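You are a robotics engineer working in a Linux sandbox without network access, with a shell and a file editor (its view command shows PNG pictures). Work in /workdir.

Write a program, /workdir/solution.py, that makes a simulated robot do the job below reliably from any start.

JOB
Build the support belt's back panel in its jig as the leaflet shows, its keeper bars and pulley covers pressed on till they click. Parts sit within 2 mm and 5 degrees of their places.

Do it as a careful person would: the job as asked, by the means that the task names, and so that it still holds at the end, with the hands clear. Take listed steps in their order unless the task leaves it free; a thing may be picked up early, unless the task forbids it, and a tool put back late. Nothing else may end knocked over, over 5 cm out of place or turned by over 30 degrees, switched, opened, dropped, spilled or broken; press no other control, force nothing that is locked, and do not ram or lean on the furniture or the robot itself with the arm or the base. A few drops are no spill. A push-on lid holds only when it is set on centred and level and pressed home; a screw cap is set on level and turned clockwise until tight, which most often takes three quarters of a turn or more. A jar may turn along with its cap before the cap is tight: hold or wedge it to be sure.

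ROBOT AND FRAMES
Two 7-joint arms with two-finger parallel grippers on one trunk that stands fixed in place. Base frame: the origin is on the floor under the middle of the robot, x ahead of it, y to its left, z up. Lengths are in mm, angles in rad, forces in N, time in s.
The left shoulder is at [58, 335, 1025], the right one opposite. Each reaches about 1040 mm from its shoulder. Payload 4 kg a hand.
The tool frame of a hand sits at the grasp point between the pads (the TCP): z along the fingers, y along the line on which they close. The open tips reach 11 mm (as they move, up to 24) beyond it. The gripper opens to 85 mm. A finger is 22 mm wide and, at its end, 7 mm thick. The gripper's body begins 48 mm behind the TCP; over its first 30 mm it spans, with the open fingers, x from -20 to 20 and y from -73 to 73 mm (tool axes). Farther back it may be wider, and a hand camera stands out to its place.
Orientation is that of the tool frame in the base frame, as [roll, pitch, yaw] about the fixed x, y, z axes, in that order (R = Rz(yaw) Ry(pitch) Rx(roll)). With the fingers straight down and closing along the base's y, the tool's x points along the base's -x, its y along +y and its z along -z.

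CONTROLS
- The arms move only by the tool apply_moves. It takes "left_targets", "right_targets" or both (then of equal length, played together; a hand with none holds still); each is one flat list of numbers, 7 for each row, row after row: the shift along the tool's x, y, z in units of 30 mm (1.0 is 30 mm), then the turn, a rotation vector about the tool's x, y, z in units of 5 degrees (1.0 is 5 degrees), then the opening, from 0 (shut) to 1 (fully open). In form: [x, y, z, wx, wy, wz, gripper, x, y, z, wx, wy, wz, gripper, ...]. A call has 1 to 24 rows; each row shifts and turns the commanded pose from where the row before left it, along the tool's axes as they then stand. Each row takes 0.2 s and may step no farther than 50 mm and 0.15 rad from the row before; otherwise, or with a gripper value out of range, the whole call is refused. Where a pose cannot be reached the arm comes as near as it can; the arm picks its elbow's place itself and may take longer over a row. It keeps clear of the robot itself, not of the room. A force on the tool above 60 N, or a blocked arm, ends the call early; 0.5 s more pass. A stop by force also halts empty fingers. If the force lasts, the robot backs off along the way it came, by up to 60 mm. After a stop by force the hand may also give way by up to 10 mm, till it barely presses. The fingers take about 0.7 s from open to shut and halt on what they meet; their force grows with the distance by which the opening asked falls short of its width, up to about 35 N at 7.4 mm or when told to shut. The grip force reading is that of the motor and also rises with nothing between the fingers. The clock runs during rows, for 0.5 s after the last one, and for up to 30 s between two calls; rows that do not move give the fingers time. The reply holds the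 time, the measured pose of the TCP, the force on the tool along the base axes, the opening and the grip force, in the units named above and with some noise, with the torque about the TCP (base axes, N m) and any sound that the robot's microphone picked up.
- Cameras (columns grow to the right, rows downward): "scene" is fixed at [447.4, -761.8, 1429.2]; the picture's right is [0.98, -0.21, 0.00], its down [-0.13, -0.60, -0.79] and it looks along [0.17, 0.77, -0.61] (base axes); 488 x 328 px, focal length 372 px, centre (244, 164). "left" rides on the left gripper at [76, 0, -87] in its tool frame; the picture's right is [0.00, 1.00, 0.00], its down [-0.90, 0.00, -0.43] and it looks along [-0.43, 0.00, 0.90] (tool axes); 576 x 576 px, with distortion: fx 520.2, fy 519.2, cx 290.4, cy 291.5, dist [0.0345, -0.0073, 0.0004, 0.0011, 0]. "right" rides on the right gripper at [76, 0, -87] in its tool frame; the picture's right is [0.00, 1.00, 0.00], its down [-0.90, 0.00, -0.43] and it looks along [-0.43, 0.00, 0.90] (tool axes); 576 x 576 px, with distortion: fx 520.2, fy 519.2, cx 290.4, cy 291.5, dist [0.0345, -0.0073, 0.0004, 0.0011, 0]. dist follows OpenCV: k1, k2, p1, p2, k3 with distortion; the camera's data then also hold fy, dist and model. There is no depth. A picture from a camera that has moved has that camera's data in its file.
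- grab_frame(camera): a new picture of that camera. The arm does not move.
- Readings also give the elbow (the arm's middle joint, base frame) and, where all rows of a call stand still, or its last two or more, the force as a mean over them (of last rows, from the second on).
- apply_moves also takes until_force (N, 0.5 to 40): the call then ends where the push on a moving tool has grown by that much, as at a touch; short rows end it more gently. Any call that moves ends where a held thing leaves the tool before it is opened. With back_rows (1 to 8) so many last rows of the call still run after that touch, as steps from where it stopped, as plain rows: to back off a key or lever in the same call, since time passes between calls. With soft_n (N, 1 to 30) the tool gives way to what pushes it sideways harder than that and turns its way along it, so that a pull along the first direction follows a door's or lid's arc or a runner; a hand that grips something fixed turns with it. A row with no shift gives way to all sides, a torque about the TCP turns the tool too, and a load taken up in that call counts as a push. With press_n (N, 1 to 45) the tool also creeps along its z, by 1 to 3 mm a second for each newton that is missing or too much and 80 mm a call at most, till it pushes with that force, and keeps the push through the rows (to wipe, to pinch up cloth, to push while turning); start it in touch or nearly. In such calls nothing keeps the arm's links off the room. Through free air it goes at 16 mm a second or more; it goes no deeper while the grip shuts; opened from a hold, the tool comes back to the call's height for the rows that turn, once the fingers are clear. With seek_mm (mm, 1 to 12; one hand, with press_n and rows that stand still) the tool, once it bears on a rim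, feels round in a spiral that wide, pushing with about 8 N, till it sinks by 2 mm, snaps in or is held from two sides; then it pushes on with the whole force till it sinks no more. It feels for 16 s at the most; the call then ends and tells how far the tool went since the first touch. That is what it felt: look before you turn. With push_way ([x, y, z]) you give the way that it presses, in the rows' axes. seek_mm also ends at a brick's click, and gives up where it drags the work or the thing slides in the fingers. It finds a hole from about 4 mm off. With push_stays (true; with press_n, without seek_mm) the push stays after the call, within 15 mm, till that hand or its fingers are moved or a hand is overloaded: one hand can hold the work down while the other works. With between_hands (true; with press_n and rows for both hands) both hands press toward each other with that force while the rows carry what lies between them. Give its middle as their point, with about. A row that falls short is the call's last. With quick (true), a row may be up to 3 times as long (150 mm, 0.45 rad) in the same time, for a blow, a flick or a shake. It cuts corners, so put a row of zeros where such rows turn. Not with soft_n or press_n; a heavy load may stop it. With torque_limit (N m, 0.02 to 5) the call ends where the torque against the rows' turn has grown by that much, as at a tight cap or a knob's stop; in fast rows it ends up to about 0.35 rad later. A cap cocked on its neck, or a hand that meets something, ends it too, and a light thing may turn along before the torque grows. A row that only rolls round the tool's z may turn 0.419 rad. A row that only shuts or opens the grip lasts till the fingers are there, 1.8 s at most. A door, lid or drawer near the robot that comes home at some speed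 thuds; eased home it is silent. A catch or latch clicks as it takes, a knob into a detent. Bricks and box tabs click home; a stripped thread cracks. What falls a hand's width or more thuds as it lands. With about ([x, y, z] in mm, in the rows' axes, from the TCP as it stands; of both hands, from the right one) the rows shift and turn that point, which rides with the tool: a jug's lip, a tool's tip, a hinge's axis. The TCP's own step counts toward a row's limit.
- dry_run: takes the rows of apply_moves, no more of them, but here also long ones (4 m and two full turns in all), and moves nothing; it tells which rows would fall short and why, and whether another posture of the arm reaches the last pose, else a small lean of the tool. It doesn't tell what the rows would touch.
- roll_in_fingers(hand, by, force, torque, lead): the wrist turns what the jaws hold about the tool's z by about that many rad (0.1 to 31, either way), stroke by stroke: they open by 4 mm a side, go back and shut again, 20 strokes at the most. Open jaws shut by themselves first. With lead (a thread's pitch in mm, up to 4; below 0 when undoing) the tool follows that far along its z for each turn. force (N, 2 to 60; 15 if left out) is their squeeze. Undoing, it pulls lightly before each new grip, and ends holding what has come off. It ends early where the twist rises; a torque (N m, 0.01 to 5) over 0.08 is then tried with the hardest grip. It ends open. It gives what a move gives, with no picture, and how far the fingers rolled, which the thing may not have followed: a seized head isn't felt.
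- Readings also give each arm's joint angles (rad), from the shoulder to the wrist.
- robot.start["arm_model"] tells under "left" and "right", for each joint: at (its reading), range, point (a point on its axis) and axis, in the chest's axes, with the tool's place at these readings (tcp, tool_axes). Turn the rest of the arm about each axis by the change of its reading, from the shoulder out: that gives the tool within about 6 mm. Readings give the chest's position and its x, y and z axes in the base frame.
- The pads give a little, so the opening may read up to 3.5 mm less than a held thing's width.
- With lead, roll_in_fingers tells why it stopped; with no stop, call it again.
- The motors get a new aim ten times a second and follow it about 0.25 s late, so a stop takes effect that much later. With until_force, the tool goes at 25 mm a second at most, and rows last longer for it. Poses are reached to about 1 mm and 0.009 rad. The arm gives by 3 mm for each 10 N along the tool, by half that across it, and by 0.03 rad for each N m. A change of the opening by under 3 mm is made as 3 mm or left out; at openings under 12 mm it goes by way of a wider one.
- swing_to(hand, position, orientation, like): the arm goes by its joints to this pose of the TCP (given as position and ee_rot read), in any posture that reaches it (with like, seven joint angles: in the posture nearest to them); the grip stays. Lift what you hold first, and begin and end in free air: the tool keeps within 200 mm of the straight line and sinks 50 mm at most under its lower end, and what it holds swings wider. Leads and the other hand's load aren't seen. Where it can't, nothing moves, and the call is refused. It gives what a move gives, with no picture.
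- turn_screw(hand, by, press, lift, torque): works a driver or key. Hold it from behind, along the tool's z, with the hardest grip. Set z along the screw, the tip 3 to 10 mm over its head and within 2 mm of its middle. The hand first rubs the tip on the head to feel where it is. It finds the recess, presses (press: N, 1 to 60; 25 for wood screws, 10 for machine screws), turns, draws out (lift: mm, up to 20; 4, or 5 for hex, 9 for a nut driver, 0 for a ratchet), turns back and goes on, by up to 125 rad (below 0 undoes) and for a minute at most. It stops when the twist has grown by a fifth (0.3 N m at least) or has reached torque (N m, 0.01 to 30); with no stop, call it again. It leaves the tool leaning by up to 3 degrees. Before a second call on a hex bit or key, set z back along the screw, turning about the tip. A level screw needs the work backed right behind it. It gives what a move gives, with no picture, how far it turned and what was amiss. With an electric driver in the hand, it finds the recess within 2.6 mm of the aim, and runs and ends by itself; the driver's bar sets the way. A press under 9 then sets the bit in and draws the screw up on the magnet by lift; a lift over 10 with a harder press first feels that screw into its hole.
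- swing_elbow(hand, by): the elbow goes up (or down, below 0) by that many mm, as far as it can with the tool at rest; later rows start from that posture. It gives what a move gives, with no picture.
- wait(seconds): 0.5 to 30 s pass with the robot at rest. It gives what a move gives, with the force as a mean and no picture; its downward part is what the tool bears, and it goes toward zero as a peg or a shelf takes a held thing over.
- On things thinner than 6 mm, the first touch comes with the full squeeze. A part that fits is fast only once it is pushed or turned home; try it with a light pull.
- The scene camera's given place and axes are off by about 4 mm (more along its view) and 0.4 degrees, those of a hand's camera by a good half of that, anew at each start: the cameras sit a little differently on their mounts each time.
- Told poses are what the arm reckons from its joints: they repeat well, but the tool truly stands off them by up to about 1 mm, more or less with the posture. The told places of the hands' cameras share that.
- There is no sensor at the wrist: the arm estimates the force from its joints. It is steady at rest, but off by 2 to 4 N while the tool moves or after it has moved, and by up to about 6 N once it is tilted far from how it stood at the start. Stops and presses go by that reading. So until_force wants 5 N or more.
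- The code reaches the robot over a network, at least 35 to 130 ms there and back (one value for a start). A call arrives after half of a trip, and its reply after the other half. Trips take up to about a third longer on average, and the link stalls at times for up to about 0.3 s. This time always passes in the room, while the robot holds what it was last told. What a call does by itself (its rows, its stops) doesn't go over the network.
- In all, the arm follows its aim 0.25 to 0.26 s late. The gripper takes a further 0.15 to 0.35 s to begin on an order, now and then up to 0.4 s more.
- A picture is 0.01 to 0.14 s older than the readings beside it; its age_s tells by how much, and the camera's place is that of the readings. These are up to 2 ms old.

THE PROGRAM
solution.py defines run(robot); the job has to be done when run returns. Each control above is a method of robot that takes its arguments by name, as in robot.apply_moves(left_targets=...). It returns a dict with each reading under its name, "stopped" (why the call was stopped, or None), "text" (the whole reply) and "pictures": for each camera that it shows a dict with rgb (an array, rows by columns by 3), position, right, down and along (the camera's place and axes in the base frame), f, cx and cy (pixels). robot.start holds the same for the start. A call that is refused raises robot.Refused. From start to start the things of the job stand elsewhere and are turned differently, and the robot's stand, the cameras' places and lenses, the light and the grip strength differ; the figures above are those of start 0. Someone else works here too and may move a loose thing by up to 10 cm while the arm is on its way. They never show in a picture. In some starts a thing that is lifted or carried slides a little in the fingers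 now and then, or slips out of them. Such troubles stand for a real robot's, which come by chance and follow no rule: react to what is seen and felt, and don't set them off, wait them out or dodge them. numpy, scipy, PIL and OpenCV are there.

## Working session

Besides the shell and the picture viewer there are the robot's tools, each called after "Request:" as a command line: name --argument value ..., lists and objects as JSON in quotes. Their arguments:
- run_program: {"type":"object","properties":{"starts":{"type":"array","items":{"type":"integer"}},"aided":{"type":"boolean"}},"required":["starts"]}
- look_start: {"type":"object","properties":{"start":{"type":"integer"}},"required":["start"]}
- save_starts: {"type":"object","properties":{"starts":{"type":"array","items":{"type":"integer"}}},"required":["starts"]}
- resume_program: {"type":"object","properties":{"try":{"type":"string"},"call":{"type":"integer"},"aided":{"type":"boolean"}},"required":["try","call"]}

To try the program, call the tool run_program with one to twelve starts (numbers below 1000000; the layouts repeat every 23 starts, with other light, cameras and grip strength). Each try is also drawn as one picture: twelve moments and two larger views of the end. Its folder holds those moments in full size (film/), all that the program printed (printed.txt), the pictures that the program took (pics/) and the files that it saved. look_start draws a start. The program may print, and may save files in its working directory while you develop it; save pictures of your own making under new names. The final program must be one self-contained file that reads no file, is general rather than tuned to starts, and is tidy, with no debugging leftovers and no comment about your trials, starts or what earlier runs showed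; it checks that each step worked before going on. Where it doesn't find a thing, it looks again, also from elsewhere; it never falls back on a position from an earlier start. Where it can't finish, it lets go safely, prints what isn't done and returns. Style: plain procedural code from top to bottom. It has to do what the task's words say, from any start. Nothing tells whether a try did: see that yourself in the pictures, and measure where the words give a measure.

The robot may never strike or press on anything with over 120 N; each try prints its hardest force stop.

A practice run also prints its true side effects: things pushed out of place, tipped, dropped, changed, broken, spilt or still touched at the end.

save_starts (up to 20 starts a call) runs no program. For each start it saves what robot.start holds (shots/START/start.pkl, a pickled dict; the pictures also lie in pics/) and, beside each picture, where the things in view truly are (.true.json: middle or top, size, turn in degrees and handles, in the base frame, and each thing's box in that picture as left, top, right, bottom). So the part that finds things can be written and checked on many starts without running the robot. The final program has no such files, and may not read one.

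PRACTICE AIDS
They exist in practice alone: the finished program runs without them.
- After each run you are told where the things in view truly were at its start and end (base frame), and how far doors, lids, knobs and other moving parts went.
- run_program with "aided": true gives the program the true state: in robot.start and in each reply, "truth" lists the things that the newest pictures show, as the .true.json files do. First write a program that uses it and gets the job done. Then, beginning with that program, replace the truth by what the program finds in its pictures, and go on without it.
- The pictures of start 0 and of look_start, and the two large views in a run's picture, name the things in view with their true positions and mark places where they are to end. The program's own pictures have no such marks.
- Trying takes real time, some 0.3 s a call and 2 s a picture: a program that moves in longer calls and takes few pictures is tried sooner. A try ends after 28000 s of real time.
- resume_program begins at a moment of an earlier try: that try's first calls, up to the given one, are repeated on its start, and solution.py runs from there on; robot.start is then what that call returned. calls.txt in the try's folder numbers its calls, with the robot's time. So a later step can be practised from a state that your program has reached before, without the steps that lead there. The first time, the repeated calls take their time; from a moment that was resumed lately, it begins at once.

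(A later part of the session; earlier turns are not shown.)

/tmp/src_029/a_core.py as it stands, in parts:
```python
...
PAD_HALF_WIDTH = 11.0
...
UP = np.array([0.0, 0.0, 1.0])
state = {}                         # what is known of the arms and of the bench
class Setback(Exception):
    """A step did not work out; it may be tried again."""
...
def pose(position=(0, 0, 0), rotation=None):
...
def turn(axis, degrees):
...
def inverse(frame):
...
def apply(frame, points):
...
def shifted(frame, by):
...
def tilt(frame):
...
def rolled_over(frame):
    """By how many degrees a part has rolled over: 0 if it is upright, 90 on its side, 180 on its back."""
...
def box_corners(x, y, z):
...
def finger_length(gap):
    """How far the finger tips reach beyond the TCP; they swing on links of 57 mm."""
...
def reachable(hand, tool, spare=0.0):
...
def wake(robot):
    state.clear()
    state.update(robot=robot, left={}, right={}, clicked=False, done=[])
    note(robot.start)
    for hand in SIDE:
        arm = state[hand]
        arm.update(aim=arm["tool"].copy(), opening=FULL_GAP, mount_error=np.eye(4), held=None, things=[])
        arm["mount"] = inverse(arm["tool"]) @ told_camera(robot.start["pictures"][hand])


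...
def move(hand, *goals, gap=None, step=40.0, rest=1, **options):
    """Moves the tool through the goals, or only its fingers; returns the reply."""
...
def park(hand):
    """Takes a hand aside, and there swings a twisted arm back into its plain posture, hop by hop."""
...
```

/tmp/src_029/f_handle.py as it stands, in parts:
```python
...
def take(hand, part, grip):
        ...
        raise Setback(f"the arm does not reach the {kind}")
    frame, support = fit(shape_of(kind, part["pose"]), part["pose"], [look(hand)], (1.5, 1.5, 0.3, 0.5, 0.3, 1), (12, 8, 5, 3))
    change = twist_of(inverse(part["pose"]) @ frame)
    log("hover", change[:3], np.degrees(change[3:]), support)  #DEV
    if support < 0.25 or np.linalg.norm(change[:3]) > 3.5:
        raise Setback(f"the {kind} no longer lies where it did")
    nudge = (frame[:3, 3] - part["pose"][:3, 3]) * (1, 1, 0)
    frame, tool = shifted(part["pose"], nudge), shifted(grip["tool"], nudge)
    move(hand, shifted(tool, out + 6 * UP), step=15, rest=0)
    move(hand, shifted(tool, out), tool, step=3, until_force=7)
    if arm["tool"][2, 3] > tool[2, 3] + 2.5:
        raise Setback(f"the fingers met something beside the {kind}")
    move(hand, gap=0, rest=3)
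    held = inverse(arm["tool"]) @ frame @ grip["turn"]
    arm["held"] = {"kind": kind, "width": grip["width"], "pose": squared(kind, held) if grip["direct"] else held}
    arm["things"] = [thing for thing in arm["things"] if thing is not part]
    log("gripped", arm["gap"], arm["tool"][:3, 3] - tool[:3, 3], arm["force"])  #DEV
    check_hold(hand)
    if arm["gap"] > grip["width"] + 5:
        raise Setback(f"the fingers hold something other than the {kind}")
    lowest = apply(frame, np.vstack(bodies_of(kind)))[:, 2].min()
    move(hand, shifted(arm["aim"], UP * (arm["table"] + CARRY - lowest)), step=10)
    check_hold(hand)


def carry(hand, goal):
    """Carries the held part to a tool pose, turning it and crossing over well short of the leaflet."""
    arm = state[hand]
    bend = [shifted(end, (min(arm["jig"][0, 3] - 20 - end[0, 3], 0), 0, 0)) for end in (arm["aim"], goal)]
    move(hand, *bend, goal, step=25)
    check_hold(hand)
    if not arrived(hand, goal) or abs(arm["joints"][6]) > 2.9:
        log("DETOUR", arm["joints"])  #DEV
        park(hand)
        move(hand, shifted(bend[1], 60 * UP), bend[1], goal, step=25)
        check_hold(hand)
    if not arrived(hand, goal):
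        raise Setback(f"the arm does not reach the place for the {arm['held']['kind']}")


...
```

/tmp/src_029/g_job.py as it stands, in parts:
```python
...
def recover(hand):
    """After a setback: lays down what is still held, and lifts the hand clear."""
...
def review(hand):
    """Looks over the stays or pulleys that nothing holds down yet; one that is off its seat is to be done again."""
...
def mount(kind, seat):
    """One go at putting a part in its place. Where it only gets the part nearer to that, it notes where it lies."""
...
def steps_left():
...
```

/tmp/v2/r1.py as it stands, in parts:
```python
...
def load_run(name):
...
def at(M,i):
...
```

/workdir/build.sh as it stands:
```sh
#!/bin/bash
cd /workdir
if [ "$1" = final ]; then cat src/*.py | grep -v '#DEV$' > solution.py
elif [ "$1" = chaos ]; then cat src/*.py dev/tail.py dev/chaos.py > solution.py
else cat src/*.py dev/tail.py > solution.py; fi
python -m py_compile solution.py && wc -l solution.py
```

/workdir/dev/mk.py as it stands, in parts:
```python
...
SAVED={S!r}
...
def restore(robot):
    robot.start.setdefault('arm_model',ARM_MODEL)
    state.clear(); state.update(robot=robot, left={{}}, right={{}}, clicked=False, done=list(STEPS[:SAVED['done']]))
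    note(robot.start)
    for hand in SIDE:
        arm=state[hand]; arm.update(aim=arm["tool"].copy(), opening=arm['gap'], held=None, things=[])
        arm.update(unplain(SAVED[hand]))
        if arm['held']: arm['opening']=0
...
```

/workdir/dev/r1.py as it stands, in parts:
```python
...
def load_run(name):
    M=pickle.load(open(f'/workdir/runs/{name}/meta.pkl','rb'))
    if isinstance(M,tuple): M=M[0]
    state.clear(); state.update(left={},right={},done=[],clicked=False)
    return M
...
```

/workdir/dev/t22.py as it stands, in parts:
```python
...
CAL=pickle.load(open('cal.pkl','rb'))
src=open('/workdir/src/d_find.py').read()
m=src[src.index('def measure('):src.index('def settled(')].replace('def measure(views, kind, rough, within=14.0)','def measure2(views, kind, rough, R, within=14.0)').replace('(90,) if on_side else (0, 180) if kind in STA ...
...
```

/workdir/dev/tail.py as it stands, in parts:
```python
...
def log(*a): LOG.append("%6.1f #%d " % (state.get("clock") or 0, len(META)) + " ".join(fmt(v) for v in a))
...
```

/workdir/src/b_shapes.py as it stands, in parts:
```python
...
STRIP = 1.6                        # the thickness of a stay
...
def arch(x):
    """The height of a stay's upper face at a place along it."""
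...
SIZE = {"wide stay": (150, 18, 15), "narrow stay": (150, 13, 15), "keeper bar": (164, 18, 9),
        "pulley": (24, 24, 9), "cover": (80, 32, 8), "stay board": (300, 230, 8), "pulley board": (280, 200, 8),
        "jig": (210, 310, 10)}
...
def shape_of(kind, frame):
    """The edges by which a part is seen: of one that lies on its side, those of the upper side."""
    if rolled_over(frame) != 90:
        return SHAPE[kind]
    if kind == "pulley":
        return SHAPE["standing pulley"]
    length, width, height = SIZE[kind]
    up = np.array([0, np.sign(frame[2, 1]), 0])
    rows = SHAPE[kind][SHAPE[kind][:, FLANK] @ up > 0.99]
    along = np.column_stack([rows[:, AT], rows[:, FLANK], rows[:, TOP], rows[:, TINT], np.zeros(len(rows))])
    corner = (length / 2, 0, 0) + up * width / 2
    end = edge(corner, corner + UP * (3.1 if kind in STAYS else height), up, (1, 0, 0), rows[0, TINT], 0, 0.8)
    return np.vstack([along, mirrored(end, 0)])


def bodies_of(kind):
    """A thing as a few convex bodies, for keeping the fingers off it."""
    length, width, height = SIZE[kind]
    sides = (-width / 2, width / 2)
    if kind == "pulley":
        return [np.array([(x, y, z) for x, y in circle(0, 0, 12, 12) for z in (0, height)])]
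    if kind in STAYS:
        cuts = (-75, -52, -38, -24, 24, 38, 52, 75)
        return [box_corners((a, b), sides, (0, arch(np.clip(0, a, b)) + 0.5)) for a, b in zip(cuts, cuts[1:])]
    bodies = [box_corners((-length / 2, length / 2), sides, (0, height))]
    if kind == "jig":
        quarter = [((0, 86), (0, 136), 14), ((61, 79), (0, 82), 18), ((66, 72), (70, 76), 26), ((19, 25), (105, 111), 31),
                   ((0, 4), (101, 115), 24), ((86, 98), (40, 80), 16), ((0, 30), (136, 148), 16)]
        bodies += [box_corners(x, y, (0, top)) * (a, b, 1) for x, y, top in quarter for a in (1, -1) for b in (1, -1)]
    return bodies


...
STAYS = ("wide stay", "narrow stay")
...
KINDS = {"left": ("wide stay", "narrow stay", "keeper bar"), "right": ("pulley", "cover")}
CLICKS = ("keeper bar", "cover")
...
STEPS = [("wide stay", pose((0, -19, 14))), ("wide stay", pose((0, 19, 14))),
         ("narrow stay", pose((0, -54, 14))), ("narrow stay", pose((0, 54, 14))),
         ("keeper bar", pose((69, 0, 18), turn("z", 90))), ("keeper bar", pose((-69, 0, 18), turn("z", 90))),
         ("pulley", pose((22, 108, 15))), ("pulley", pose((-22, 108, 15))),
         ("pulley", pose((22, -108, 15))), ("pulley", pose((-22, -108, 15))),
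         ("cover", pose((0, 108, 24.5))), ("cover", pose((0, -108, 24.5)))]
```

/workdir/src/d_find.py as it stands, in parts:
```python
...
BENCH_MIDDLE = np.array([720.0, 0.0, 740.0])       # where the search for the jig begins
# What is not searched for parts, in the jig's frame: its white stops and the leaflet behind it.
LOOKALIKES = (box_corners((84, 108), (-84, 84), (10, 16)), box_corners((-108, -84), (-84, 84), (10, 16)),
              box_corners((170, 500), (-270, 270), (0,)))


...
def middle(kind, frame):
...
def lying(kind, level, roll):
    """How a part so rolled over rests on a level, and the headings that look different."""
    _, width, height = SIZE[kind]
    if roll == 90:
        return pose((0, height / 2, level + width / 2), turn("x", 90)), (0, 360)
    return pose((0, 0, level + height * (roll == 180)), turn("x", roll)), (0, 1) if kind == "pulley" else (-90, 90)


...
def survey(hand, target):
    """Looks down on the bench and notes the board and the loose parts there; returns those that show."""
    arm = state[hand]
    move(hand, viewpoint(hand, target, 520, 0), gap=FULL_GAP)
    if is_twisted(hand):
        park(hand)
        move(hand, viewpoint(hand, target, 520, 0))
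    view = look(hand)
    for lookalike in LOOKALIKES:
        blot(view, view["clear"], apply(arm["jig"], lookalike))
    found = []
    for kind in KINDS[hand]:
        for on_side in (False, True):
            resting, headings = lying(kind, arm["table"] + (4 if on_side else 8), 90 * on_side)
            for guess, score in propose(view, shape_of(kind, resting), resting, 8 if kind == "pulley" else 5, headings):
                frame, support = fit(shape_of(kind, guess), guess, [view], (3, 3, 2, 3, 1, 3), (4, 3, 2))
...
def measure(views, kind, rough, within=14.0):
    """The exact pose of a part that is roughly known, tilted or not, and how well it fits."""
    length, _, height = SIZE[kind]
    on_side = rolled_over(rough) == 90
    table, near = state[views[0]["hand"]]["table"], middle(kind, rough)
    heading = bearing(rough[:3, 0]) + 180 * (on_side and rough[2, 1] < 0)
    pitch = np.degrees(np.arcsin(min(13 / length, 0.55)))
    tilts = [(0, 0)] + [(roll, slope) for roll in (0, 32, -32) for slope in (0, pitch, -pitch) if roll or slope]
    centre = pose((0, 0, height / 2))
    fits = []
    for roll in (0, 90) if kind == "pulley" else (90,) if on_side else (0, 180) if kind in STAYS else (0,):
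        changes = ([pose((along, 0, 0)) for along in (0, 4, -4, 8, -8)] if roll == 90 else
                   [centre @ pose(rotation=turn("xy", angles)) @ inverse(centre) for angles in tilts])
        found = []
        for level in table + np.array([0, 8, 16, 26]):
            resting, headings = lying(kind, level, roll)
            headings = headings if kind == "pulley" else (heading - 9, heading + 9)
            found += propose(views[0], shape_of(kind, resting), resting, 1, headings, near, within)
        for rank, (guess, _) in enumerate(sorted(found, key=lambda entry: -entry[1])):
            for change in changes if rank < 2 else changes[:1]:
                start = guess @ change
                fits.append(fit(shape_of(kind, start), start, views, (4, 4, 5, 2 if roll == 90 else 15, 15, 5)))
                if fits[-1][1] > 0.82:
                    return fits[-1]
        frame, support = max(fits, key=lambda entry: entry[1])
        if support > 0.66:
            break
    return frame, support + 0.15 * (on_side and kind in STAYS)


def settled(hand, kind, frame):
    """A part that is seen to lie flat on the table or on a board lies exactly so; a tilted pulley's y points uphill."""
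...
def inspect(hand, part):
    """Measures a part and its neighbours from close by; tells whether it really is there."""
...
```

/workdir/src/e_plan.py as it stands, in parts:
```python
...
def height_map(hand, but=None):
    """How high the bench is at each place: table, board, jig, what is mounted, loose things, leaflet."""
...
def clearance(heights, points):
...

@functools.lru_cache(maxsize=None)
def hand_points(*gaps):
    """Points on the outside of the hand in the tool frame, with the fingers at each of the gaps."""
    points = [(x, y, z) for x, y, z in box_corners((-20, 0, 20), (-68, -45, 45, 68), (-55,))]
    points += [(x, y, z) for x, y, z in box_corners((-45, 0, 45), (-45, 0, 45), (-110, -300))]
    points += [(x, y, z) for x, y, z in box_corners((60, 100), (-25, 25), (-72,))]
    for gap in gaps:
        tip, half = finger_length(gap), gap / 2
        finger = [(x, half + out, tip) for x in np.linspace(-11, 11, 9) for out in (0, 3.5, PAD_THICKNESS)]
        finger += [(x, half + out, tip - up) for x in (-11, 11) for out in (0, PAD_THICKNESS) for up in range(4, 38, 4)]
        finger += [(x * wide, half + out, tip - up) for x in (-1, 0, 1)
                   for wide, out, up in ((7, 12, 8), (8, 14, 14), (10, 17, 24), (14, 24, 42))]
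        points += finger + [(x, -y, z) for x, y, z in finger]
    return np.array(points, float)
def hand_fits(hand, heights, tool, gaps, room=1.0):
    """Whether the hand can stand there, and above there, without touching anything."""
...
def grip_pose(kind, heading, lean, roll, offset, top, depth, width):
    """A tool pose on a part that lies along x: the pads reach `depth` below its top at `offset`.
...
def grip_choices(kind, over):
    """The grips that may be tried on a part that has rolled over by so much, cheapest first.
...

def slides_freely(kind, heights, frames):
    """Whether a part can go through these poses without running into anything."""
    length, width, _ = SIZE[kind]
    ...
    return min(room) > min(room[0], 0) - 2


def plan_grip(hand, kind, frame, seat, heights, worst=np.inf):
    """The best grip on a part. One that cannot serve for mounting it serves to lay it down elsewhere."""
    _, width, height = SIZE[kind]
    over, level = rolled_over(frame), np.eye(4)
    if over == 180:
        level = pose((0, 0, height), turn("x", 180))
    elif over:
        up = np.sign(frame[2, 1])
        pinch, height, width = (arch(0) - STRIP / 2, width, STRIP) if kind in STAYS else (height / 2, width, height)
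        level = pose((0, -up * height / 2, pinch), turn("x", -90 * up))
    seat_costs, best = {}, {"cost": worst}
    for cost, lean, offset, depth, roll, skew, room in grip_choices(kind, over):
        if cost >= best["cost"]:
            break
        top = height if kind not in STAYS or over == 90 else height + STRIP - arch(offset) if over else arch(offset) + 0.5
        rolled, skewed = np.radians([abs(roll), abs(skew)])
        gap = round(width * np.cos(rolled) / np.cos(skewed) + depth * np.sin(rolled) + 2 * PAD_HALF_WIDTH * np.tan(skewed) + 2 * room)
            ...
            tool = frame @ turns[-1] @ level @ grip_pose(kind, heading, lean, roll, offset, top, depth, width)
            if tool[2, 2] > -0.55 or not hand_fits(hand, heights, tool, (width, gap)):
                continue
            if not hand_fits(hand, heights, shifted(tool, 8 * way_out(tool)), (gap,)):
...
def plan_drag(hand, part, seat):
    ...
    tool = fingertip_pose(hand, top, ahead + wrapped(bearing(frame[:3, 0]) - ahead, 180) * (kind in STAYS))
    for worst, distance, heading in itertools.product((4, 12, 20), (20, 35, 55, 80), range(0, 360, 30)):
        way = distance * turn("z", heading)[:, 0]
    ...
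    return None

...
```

View /workdir/pics/q1.png

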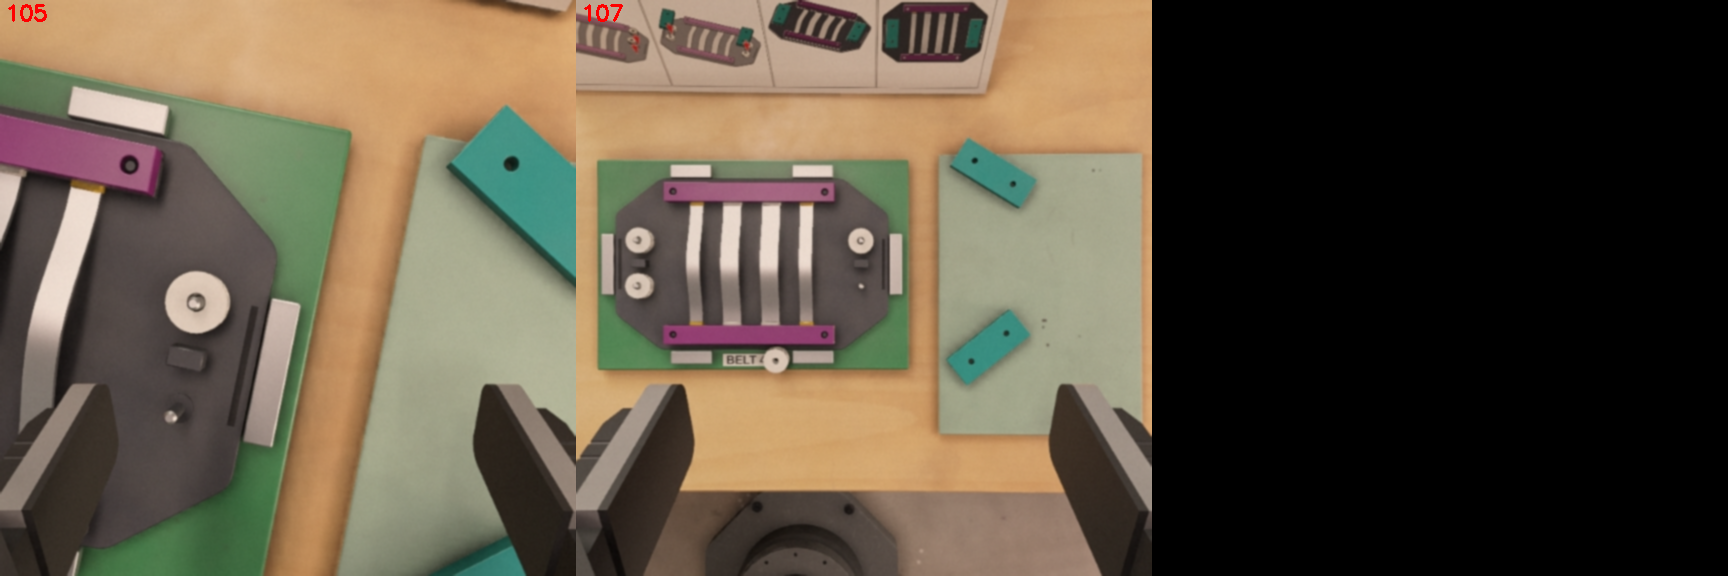

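```bash
cd /workdir && cp -r src /tmp/src_032 && python3 - <<'E'
def sub(p,a,b):
    s=open(p).read(); assert s.count(a)==1,(p,a,s.count(a)); open(p,'w').write(s.replace(a,b))
b='src/b_shapes.py'; d='src/d_find.py'; e='src/e_plan.py'
sub(d,'''# What is not searched for parts, in the jig's frame: its white stops and the leaflet behind it.
LOOKALIKES = (box_corners((84, 108), (-84, 84), (10, 16)), box_corners((-108, -84), (-84, 84), (10, 16)),
              box_corners((170, 500), (-270, 270), (0,)))
''','''# What may be mistaken for a hand's parts, in the jig's frame: the leaflet, and the jig's white stops for stays.
LEAFLET = box_corners((170, 500), (-270, 270), (0,))
LOOKALIKES = {"left": [LEAFLET] + [box_corners((side * 84, side * 108), (-84, 84), (10, 16)) for side in (1, -1)],
              "right": [LEAFLET]}
''')
sub(d,'in LOOKALIKES:','in LOOKALIKES[hand]:')
sub(b,'cuts = (-75, -52, -38, -24, 24, 38, 52, 75)','cuts = (-75, *range(-54, -17, 6), *range(18, 55, 6), 75)')
s=open(e).read()
i=s.index('    length, width, height = SIZE[kind]\n    reach = 0 if kind'); j=s.index('def slides_freely')
s=s[:i]+'''    length, _, height = SIZE[kind]
    if kind in STAYS:
        offsets = {0: range(-40, 41, 8), 90: (0, -66, 66), 180: (-32, 32, -40, 40)}[over]
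    elif kind == "pulley":
        offsets = (0,) if over else (0, -4, 4)
    else:
        offsets = np.arange(-(length // 16) + 2, length // 16 - 1) * 8
    deepest = 8 if kind in STAYS else 6 if over else height - 1.5
    slants = {(sign * roll, 0) for sign in (1, -1) for roll in (0, 4, 8, 13, 18, 24, 30, 36) if roll < 10 or kind not in STAYS}
    slants |= {(0, sign * skew) for sign in (1, -1) for skew in (15, 30, 42) if kind in CLICKS and not over}
    choices = [(abs(lean - (5 if over else 27)) / 12 + abs(offset) / (length / 6) + less / 1.5 + abs(roll) / 3 + abs(skew) / 10
                + (6 - room) / 2 + slip_cost(kind, lean, offset, skew, deepest - less), lean, offset, deepest - less, roll, skew, room)
               for lean in range(-30, 51, 5) for offset in offsets for less in (0, 1.5, 3) + (4.5,) * (kind == "pulley")
               for roll, skew in slants for room in (6, 4, 2.5)]
    return sorted(choice for choice in choices if choice[0] < np.inf)


def slip_cost(kind, lean, offset, skew, depth):
    """The cost of a grip in which a pad meets the part with its sloping end, and so may climb over it."""
    from_corner = PAD_HALF_WIDTH - 2.5 * min(abs(lean) / 20, 1) - offset * np.sign(lean)
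    lean, skew = np.radians([abs(lean), abs(skew)])
    if kind == "pulley":
        bite = depth - from_corner * np.sin(lean)
        return np.inf if bite < 2.5 else 3.0 * (bite < 3.5)
    sloping = 2 * PAD_HALF_WIDTH * np.sin(lean) > depth - 3
    return 10.0 * (sloping and np.tan(lean) < 1.75 * np.sin(skew))


'''+s[j:]
open(e,'w').write(s)
sub(e,'''    over, level = rolled_over(frame), np.eye(4)
    if over == 180:
        level = pose((0, 0, height), turn("x", 180))
    elif over:
        up = np.sign(frame[2, 1])
        pinch, height, width = (arch(0) - STRIP / 2, width, STRIP) if kind in STAYS else (height / 2, width, height)
        level = pose((0, -up * height / 2, pinch), turn("x", -90 * up))
    seat_costs, best = {}, {"cost": worst}
''','''    over, up = rolled_over(frame), np.sign(frame[2, 1])
    seat_costs, best = {}, {"cost": worst}
''')
sub(e,'''    _, width, height = SIZE[kind]
    over, up =''','''    over, up =''')
sub(e,'''        top = height if kind not in STAYS or over == 90 else height + STRIP - arch(offset) if over else arch(offset) + 0.5
''','''        level, top, width = section(kind, over, up, offset)
''')
sub(e,'''def plan_grip(''','''@functools.lru_cache(maxsize=None)
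def section(kind, over, up, offset):
    """A rolled-over part where it is gripped: a level frame under it, in its own frame, and its height and width there."""
    _, width, height = SIZE[kind]
    if over == 90:
        thickness, top = (3.1 if offset else STRIP, 3.1 if offset else arch(0)) if kind in STAYS else (height, height)
        return pose((0, -up * width / 2, top - thickness / 2), turn("x", -90 * up)), width, thickness
    if over == 180:
        return pose((0, 0, height), turn("x", 180)), height + STRIP - arch(offset) if kind in STAYS else height, width
    return np.eye(4), arch(offset) + 0.5 if kind in STAYS else height, width


def plan_grip(''')
sub(e,'''    for worst, distance, heading in itertools.product((4, 12, 20), (20, 35, 55, 80), range(0, 360, 30)):''',
'''    on_jig = np.all(np.abs(apply(inverse(state[hand]["jig"]), top)[:2]) < np.array(SIZE["jig"][:2]) / 2)
    for worst, distance, heading in itertools.product((4, 12, 20), (12, 20) if on_jig else (20, 35, 55, 80), range(0, 360, 30)):''')
E
./build.sh && cd dev && cat > r12.py <<'E'
from r1 import *
import env
env.move=lambda *a,**k:None
def trial(run,i,kind,rough,step):
    M=load_run(run); vs=[at(M,i-2),at(M,i-1)]; h=vs[0]['hand']; a=state[h]
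    Q=list(vs); env.look=lambda h:Q.pop(0)
    part=min([t for t in a['things'] if t['kind']==kind],key=lambda t:np.linalg.norm(t['pose'][:2,3]-rough))
    ok=inspect(h,part); f=part['pose']; t0=time.process_time()
    g=plan_grip(h,kind,f,STEPS[step][1],height_map(h,but=part)); dt=time.process_time()-t0
    msg=''
    if g:
        G=inverse(f)@g['tool']; c=apply(inverse(g['tool']),middle(kind,f))
        msg='cost %.1f %s gap %d z %s y %s mid-in-tool %s'%(g['cost'],g['direct'],g['gap'],G[:3,2],g['tool'][:3,1],c)
    print(run,i,ok,apply(inverse(a['jig']),middle(kind,f)),'tilt %.0f'%tilt(f),'%.1fs'%dt,msg)
if __name__=='__main__':
  for i in (123,126,212,225,229,234,239,258): trial('032_start307',i,'pulley',(650,-100),9)
  trial('032_start307',86,'pulley',(650,-300),6)
  trial('032_start300',43,'narrow stay',(693,204),2); trial('032_start300',45,'narrow stay',(684,228),2); trial('032_start300',70,'narrow stay',(684,208),2)
  print(len(grip_choices('pulley',0)),len(grip_choices('keeper bar',0)),len(grip_choices('cover',0)),len(grip_choices('wide stay',0)))
E
python3 r12.py
```

```text
1613 solution.py
032_start307 123 True [-38.33  -1.39  22.36] tilt 22 6.9s 
032_start307 126 True [-39.93  -4.91  22.98] tilt 23 6.1s cost 21.5 False gap 36 z [-0.22 -0.22 -0.95] y [-0.23 -0.97 -0.02] mid-in-tool [ 0.    0.93 25.15]
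032_start307 212 True [-47.83  -0.61  21.07] tilt 15 6.0s cost 18.0 False gap 36 z [-0.4  -0.01 -0.92] y [ 0.09 -1.    0.  ] mid-in-tool [-7.16  1.14 24.99]
032_start307 225 True [-47.48  -0.12  21.32] tilt 15 6.5s cost 18.4 False gap 36 z [-0.33 -0.06 -0.94] y [ 0.07 -1.    0.  ] mid-in-tool [-6.29  1.02 24.89]
032_start307 229 True [-48.06 -11.87  24.15] tilt 7 0.0s cost 1.3 True gap 36 z [ 0.    0.42 -0.91] y [ 0.05 -1.   -0.  ] mid-in-tool [-6.38  0.   22.72]
032_start307 234 True [-48.34 -10.18  24.07] tilt 9 0.0s cost 1.3 True gap 36 z [ 0.    0.42 -0.91] y [-0.02 -1.   -0.  ] mid-in-tool [-6.38  0.   22.72]
032_start307 239 True [-43.88 -40.85  23.01] tilt 20 6.8s cost 16.9 False gap 36 z [-0.23 -0.22 -0.95] y [-0.01 -1.   -0.  ] mid-in-tool [-0.68  0.96 24.46]
032_start307 258 True [-44.19 -40.38  23.26] tilt 20 5.7s cost 16.0 False gap 36 z [-0.23 -0.17 -0.96] y [ 0.21 -0.97  0.12] mid-in-tool [-5.45  0.88 24.65]
032_start307 86 False [ -27.7 -233.5   12.3] tilt 1 0.0s cost 0.3 True gap 36 z [ 0.42 -0.   -0.91] y [-0.   -1.   -0.02] mid-in-tool [-2.75  0.   24.41]
032_start300 43 True [-77.94 207.05  13.76] tilt 90 0.6s cost 9.7 False gap 15 z [-0.09 -1.   -0.  ] y [ 0.04 -1.   -0.  ] mid-in-tool [-67.44  -5.95  17.59]
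032_start300 45 True [-86.57 223.79  15.29] tilt 0 1.2s 
032_start300 70 True [-78.34 200.32  13.25] tilt 91 0.5s cost 7.1 False gap 14 z [-0.09 -1.   -0.  ] y [ 0.11 -0.99  0.01] mid-in-tool [-1.69  6.2  23.28]
4275 54621 22491 8415
```

```bash
cd /workdir/dev && cat > r13.py <<'E'
from r12 import *
M=load_run('032_start307'); i=123; vs=[at(M,i-2),at(M,i-1)]; h='right'; a=state[h]
Q=list(vs); env.look=lambda h:Q.pop(0)
part=min([t for t in a['things'] if t['kind']=='pulley'],key=lambda t:np.linalg.norm(t['pose'][:2,3]-(650,-100)))
inspect(h,part); f=part['pose']; print(inverse(a['jig'])@f)
H=height_map(h,but=part); out=[]
for cost,lean,offset,depth,roll,skew,room in grip_choices('pulley',0):
    rolled=np.radians(abs(roll)); gap=round(24*np.cos(rolled)+depth*np.sin(rolled)+2*room)
    for heading in range(0,360,15):
        tool=f@grip_pose('pulley',heading,lean,roll,offset,9,depth,24)
        c=clearance(H,apply(tool,hand_points(24,gap)))
        out.append((round(float(c),1),round(cost,1),lean,offset,depth,roll,room,heading,reachable(h,tool),tool[:3,1].round(2)))
out.sort(key=lambda e:-e[0]+e[1]/20)
for o in out[:25]: print(o)
E
python3 r13.py
```

```text
[[ -0.84   0.5   -0.2  -37.43]
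 [ -0.54  -0.78   0.31  -2.8 ]
 [ -0.     0.37   0.93  18.18]
 [  0.     0.     0.     1.  ]]
(0.6, np.float64(15.2), 0, -4, 3.0, -18, 6, 315, np.False_, array([0.17, 0.98, 0.04]))
(0.6, np.float64(15.2), 0, 4, 3.0, 18, 6, 135, np.True_, array([-0.17, -0.98, -0.04]))
(0.5, np.float64(14.2), 0, 0, 3.0, -18, 6, 315, np.False_, array([0.17, 0.98, 0.04]))
(0.5, np.float64(14.2), 0, 0, 3.0, 18, 6, 135, np.True_, array([-0.17, -0.98, -0.04]))
(0.6, np.float64(16.2), 0, -4, 3.0, -18, 4, 315, np.False_, array([0.17, 0.98, 0.04]))
(0.6, np.float64(16.2), 0, 4, 3.0, 18, 4, 135, np.True_, array([-0.17, -0.98, -0.04]))
(0.6, np.float64(17.0), 0, -4, 3.0, -18, 2.5, 315, np.False_, array([0.17, 0.98, 0.04]))
(0.6, np.float64(17.0), 0, 4, 3.0, 18, 2.5, 135, np.True_, array([-0.17, -0.98, -0.04]))
(0.5, np.float64(15.2), 0, 0, 3.0, -18, 4, 315, np.False_, array([0.17, 0.98, 0.04]))
(0.5, np.float64(15.2), 0, 0, 3.0, 18, 4, 135, np.True_, array([-0.17, -0.98, -0.04]))
(0.5, np.float64(16.0), 0, 0, 3.0, -18, 2.5, 315, np.False_, array([0.17, 0.98, 0.04]))
(0.5, np.float64(16.0), 0, 0, 3.0, 18, 2.5, 135, np.True_, array([-0.17, -0.98, -0.04]))
(0.4, np.float64(14.2), 0, 0, 3.0, -18, 6, 330, np.False_, array([-0.07,  1.  , -0.02]))
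(0.4, np.float64(14.2), 0, 0, 3.0, 18, 6, 150, np.True_, array([ 0.07, -1.  ,  0.02]))
(0.4, np.float64(15.2), 0, 0, 3.0, -18, 4, 330, np.False_, array([-0.07,  1.  , -0.02]))
(0.4, np.float64(15.2), 0, 0, 3.0, 18, 4, 150, np.True_, array([ 0.07, -1.  ,  0.02]))
(0.1, np.float64(9.8), 5, 0, 4.5, 18, 6, 150, np.True_, array([ 0.07, -1.  ,  0.02]))
(0.4, np.float64(16.0), 0, 0, 3.0, -18, 2.5, 330, np.False_, array([-0.07,  1.  , -0.02]))
(0.4, np.float64(16.0), 0, 0, 3.0, 18, 2.5, 150, np.True_, array([ 0.07, -1.  ,  0.02]))
(0.2, np.float64(12.4), 10, 0, 4.5, 18, 6, 165, np.True_, array([ 0.31, -0.95,  0.06]))
(0.1, np.float64(10.7), -5, 0, 4.5, -18, 6, 330, np.False_, array([-0.07,  1.  , -0.02]))
(0.1, np.float64(10.8), 5, 0, 4.5, 18, 4, 150, np.True_, array([ 0.07, -1.  ,  0.02]))
(0.2, np.float64(13.4), 10, 0, 4.5, 18, 4, 165, np.True_, array([ 0.31, -0.95,  0.06]))
(0.1, np.float64(11.6), 5, 0, 4.5, 18, 2.5, 150, np.True_, array([ 0.07, -1.  ,  0.02]))
(0.1, np.float64(11.7), -5, 0, 4.5, -18, 4, 330, np.False_, array([-0.07,  1.  , -0.02]))
```

```bash
cd /workdir && for f in runs/032_start30[1-7]/log.txt; do grep -A12 "CHAOS DROP pulley" $f | grep -E "CHAOS| part " | cut -c1-100 | awk '/CHAOS/{print; c=1; next} c==1{print "        ",$0; c=0}'; done
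```

```text
 550.1 #99   move right [691.4   9.  816.7] off [-0.57  0.24 -0.43] CHAOS DROP pulley
          562.2 #102 part [693.45  -0.69 754.79] -2.74 3.23 (0.32 True 36 [ 0.3   0.3  -0.91 -5.53 -5.53 27.7
 656.7 #113   move right [ 614.5 -115.   819.9] off [ -77.34 -172.71    2.11] CHAOS DROP pulley
          669.1 #116 part [ 582.46 -197.12  739.76] 0.00 0.00 (0.18 True 36 [ 0.41  0.11 -0.91 -7.56 -2.02 27
 683.3 #117   move right [691.8  57.2 818.1] off [-0.03 -0.5   0.39] CHAOS DROP pulley
          696.6 #121 part [694.97  48.08 754.84] -2.47 3.55 (0.37 True 36 [ 0.21  0.37 -0.91 -3.91 -6.78 27.7
 832.8 #147   move right [ 689.2 -155.4  817.1] off [-0.33  0.41 -0.18] CHAOS DROP pulley
          845.8 #151 part [ 682.1  -151.6   755.12] -94.84 3.34 (0.23 True 36 [-0.11  0.41 -0.91  2.02 -7.56 
 590.5 #111   move right [691.   59.  817.8] off [-0.76 -0.1  -0.2 ] CHAOS DROP pulley
          602.0 #114 part [698.64  63.03 755.74] 1.53 0.43 (0.19 True 36 [ 0.37  0.21 -0.91 -6.78 -3.91 27.78
 681.1 #131   move right [ 689.3 -155.6  818.4] off [-0.01 -0.27  0.32] CHAOS DROP pulley
          693.1 #134 part [ 697.73 -153.2   755.65] -24.15 0.96 (0.22 True 36 [ 0.3   0.3  -0.91 -5.53 -5.53 
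 705.3 #135   move right [ 689.8 -155.3  818. ] off [ 0.26 -0.03 -0.08] CHAOS DROP pulley
          719.0 #139 part [ 697.62 -153.09  755.97] 21.99 0.18 (0.21 True 36 [ 0.42 -0.   -0.91 -7.82  0.   2
 624.0 #110   move right [733.8 -55.5 818.2] off [ 0.19 -0.37  0.31] CHAOS DROP pulley
          635.4 #113 part [697.2  -70.   755.23] -178.13 5.52 (0.51 True 36 [-0.21 -0.37 -0.91  3.91  6.78 27
 647.8 #114   move right [699.8 -54.5 818.7] off [-34.25   0.51   0.4 ] CHAOS DROP pulley
          660.7 #118 part [703.83 -71.97 766.06] -121.86 89.85 (7.19 False 21 [-0.09 -1.   -0.    1.49 31.05 
 744.9 #132   move right [ 680.5 -145.1  817.3] off [ -9.93 -88.89  -0.47] CHAOS DROP pulley
          756.5 #135 part [ 684.44 -189.19  747.86] -0.00 0.00 (0.21 True 36 [ 0.41  0.11 -0.91 -7.56 -2.02 2
 722.0 #120   move right [ 695.1 -249.3  817.6] off [  4.87 -45.1    0.02] CHAOS DROP pulley
          733.3 #123 part [ 733.74 -293.87  747.75] -0.00 0.00 (0.20 True 36 [ 0.42 -0.   -0.91 -7.82  0.   2
 745.5 #124   move right [ 690.  -204.   817.6] off [0.1  0.28 0.02] CHAOS DROP pulley
          758.3 #128 part [ 685.53 -174.84  753.96] 95.91 0.64 (1.61 True 36 [  0.62   0.17  -0.77 -12.97  -3
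 440.2 #76   move right [665.5  -6.8 820. ] off [-70.27 -66.04   0.36] CHAOS DROP pulley
          451.7 #79 part [ 704.55 -233.02  747.76] 9.29 0.00 (0.25 True 36 [ 0.42 -0.   -0.91 -7.82  0.   27.
 463.8 #80   move right [ 698.1 -135.6  817.2] off [ -36.89 -196.62   -0.5 ] CHAOS DROP pulley
          475.5 #83 part [ 698.06 -214.87  739.76] -0.00 0.00 (0.64 True 36 [ 0.    0.42 -0.91  0.   -7.82 27
 437.9 #79   move right [685.5 -35.3 818.1] off [-50.23 -44.5   -0.4 ] CHAOS DROP pulley
          449.1 #82 part [663.74 -96.29 766.89] 102.43 89.74 (7.42 False 21 [ 0.09 -1.   -0.   -1.49 31.05  4
 463.4 #83   move right [614.6 -96.8 822.5] off [52.56 -0.34 10.33] CHAOS DROP pulley
          476.2 #86 part [681.45 -97.76 758.72] -148.69 21.98 None
 569.3 #106   move right [ 734.  -205.5  818. ] off [-0.07 -0.14  0.04] CHAOS DROP pulley
          580.7 #109 part [ 706.57 -221.84  755.12] -177.98 5.23 (0.69 True 36 [-0.   -0.5  -0.87  0.    9.77
 595.9 #110   move right [ 732.2 -205.4  817.5] off [ 0.    0.45 -0.21] CHAOS DROP pulley
          608.9 #114 part [ 770.95 -191.55  754.74] -39.49 0.56 (0.32 True 36 [ 0.11  0.41 -0.91 -2.02 -7.56 
1179.4 #235   move right [ 616.  -140.7  820.8] off [ 23.5  117.92   2.9 ] CHAOS DROP pulley
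         1193.7 #239 part [ 625.07 -113.82  758.56] -152.24 20.43 None
```

```bash
cd /workdir && python3 - <<'E'
def sub(p,a,b):
    s=open(p).read(); assert s.count(a)==1,(p,a,s.count(a)); open(p,'w').write(s.replace(a,b))
a='src/a_core.py'; e='src/e_plan.py'; f='src/f_handle.py'; g='src/g_job.py'
sub(f,'''    """Carries the held part to a tool pose, turning it and crossing over well short of the leaflet."""
    arm = state[hand]
    bend = [shifted(end, (min(arm["jig"][0, 3] - 20 - end[0, 3], 0), 0, 0)) for end in (arm["aim"], goal)]
''','''    """Carries the held part to a tool pose, well short of the leaflet; a small part goes round the stays."""
    arm = state[hand]
    x, y = arm["jig"][:2, 3]
    past_stays = arm["held"]["kind"] in KINDS["right"] and min(arm["aim"][1, 3], goal[1, 3]) < y - 70 and goal[1, 3] > y
    bend = [shifted(end, (min(x - (130 if past_stays else 20) - end[0, 3], 0), 0, 0)) for end in (arm["aim"], goal)]
''')
sub(f,'min(arm["aim"][1, 3], goal[1, 3]) < y - 70 and goal[1, 3] > y','arm["aim"][1, 3] < y < goal[1, 3]')
sub(a,'clicked=False, done=[])','clicked=False, done=[], missed=[])')
sub(f,'''    move(hand, shifted(tool, out + 6 * UP), step=15, rest=0)
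''','''    state["missed"].append(tool)
    move(hand, shifted(tool, out + 6 * UP), step=15, rest=0)
''')
sub(f,'''        raise Setback(f"the fingers hold something other than the {kind}")
''','''        raise Setback(f"the fingers hold something other than the {kind}")
    state["missed"].clear()
''')
sub(e,'''            if tool[2, 2] > -0.55 or not hand_fits(hand, heights, tool, (width, gap)):
''','''            if tool[2, 2] > -0.55 or not hand_fits(hand, heights, tool, (width, gap)) or has_missed(tool):
''')
sub(e,'''def slides_freely(''','''def has_missed(tool):
    """Whether a grip much like this one has just failed."""
    tips = (0, 0, finger_length(0))
    return any(np.linalg.norm(apply(tool, tips) - apply(other, tips)) < 5 and abs(tool[:3, 1] @ other[:3, 1]) > 0.97
               for other in state["missed"])


def slides_freely(''')
E
sed -i "s/clicked=False, done=list/clicked=False, missed=[], done=list/" dev/mk.py; sed -i "s/done=\[\],clicked=False/done=[],clicked=False,missed=[]/" dev/r1.py
./build.sh; cd dev; cat > body23.py <<'E'
def run(robot):
    restore(robot)
    state["working"] = HAND = "right" if SAVED["done"] >= 6 else "left"
    state["last_seen"] = state[HAND]["jig"][:3, 3] + (-30, 0 if HAND == "right" else 200, 0)
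    for go in range(8):
        if len(state["done"]) > SAVED["done"]: break
        try:
            if go > 1: review(HAND)
            mount(*steps_left()[0])
        except Setback as setback:
            log("SETBACK", setback); state["last_seen"] = recover(state["working"])
    park(state["working"])
E
python3 mk.py 032_start307 120 body23.py
```

```text
1624 solution.py
call ['403', '639.0', 's', 'grab_frame']
```

```bash
cd /workdir; ls; cat build.sh; wc -l src/*; ls runs | tail -20
```

```text
__pycache__
build.sh
data
dev
lg.sh
lg2.sh
lg3.sh
pics
runs
shots
solution.py
src
start0
#!/bin/bash
cd /workdir
if [ "$1" = final ]; then cat src/*.py | grep -v '#DEV$' > solution.py
elif [ "$1" = chaos ]; then cat src/*.py dev/tail.py dev/chaos.py > solution.py
else cat src/*.py dev/tail.py > solution.py; fi
python -m py_compile solution.py && wc -l solution.py
  278 src/a_core.py
  170 src/b_shapes.py
  208 src/c_vision.py
  227 src/d_find.py
  265 src/e_plan.py
  297 src/f_handle.py
  155 src/g_job.py
 1600 total
028_start221
028_start226
029_start231
029_start233
029_start234
029_start238
029_start242
029_start246
029_start249
029_start252
030_start246
031_start246
032_start300
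032_start301
032_start302
032_start303
032_start304
032_start305
032_start306
032_start307
```

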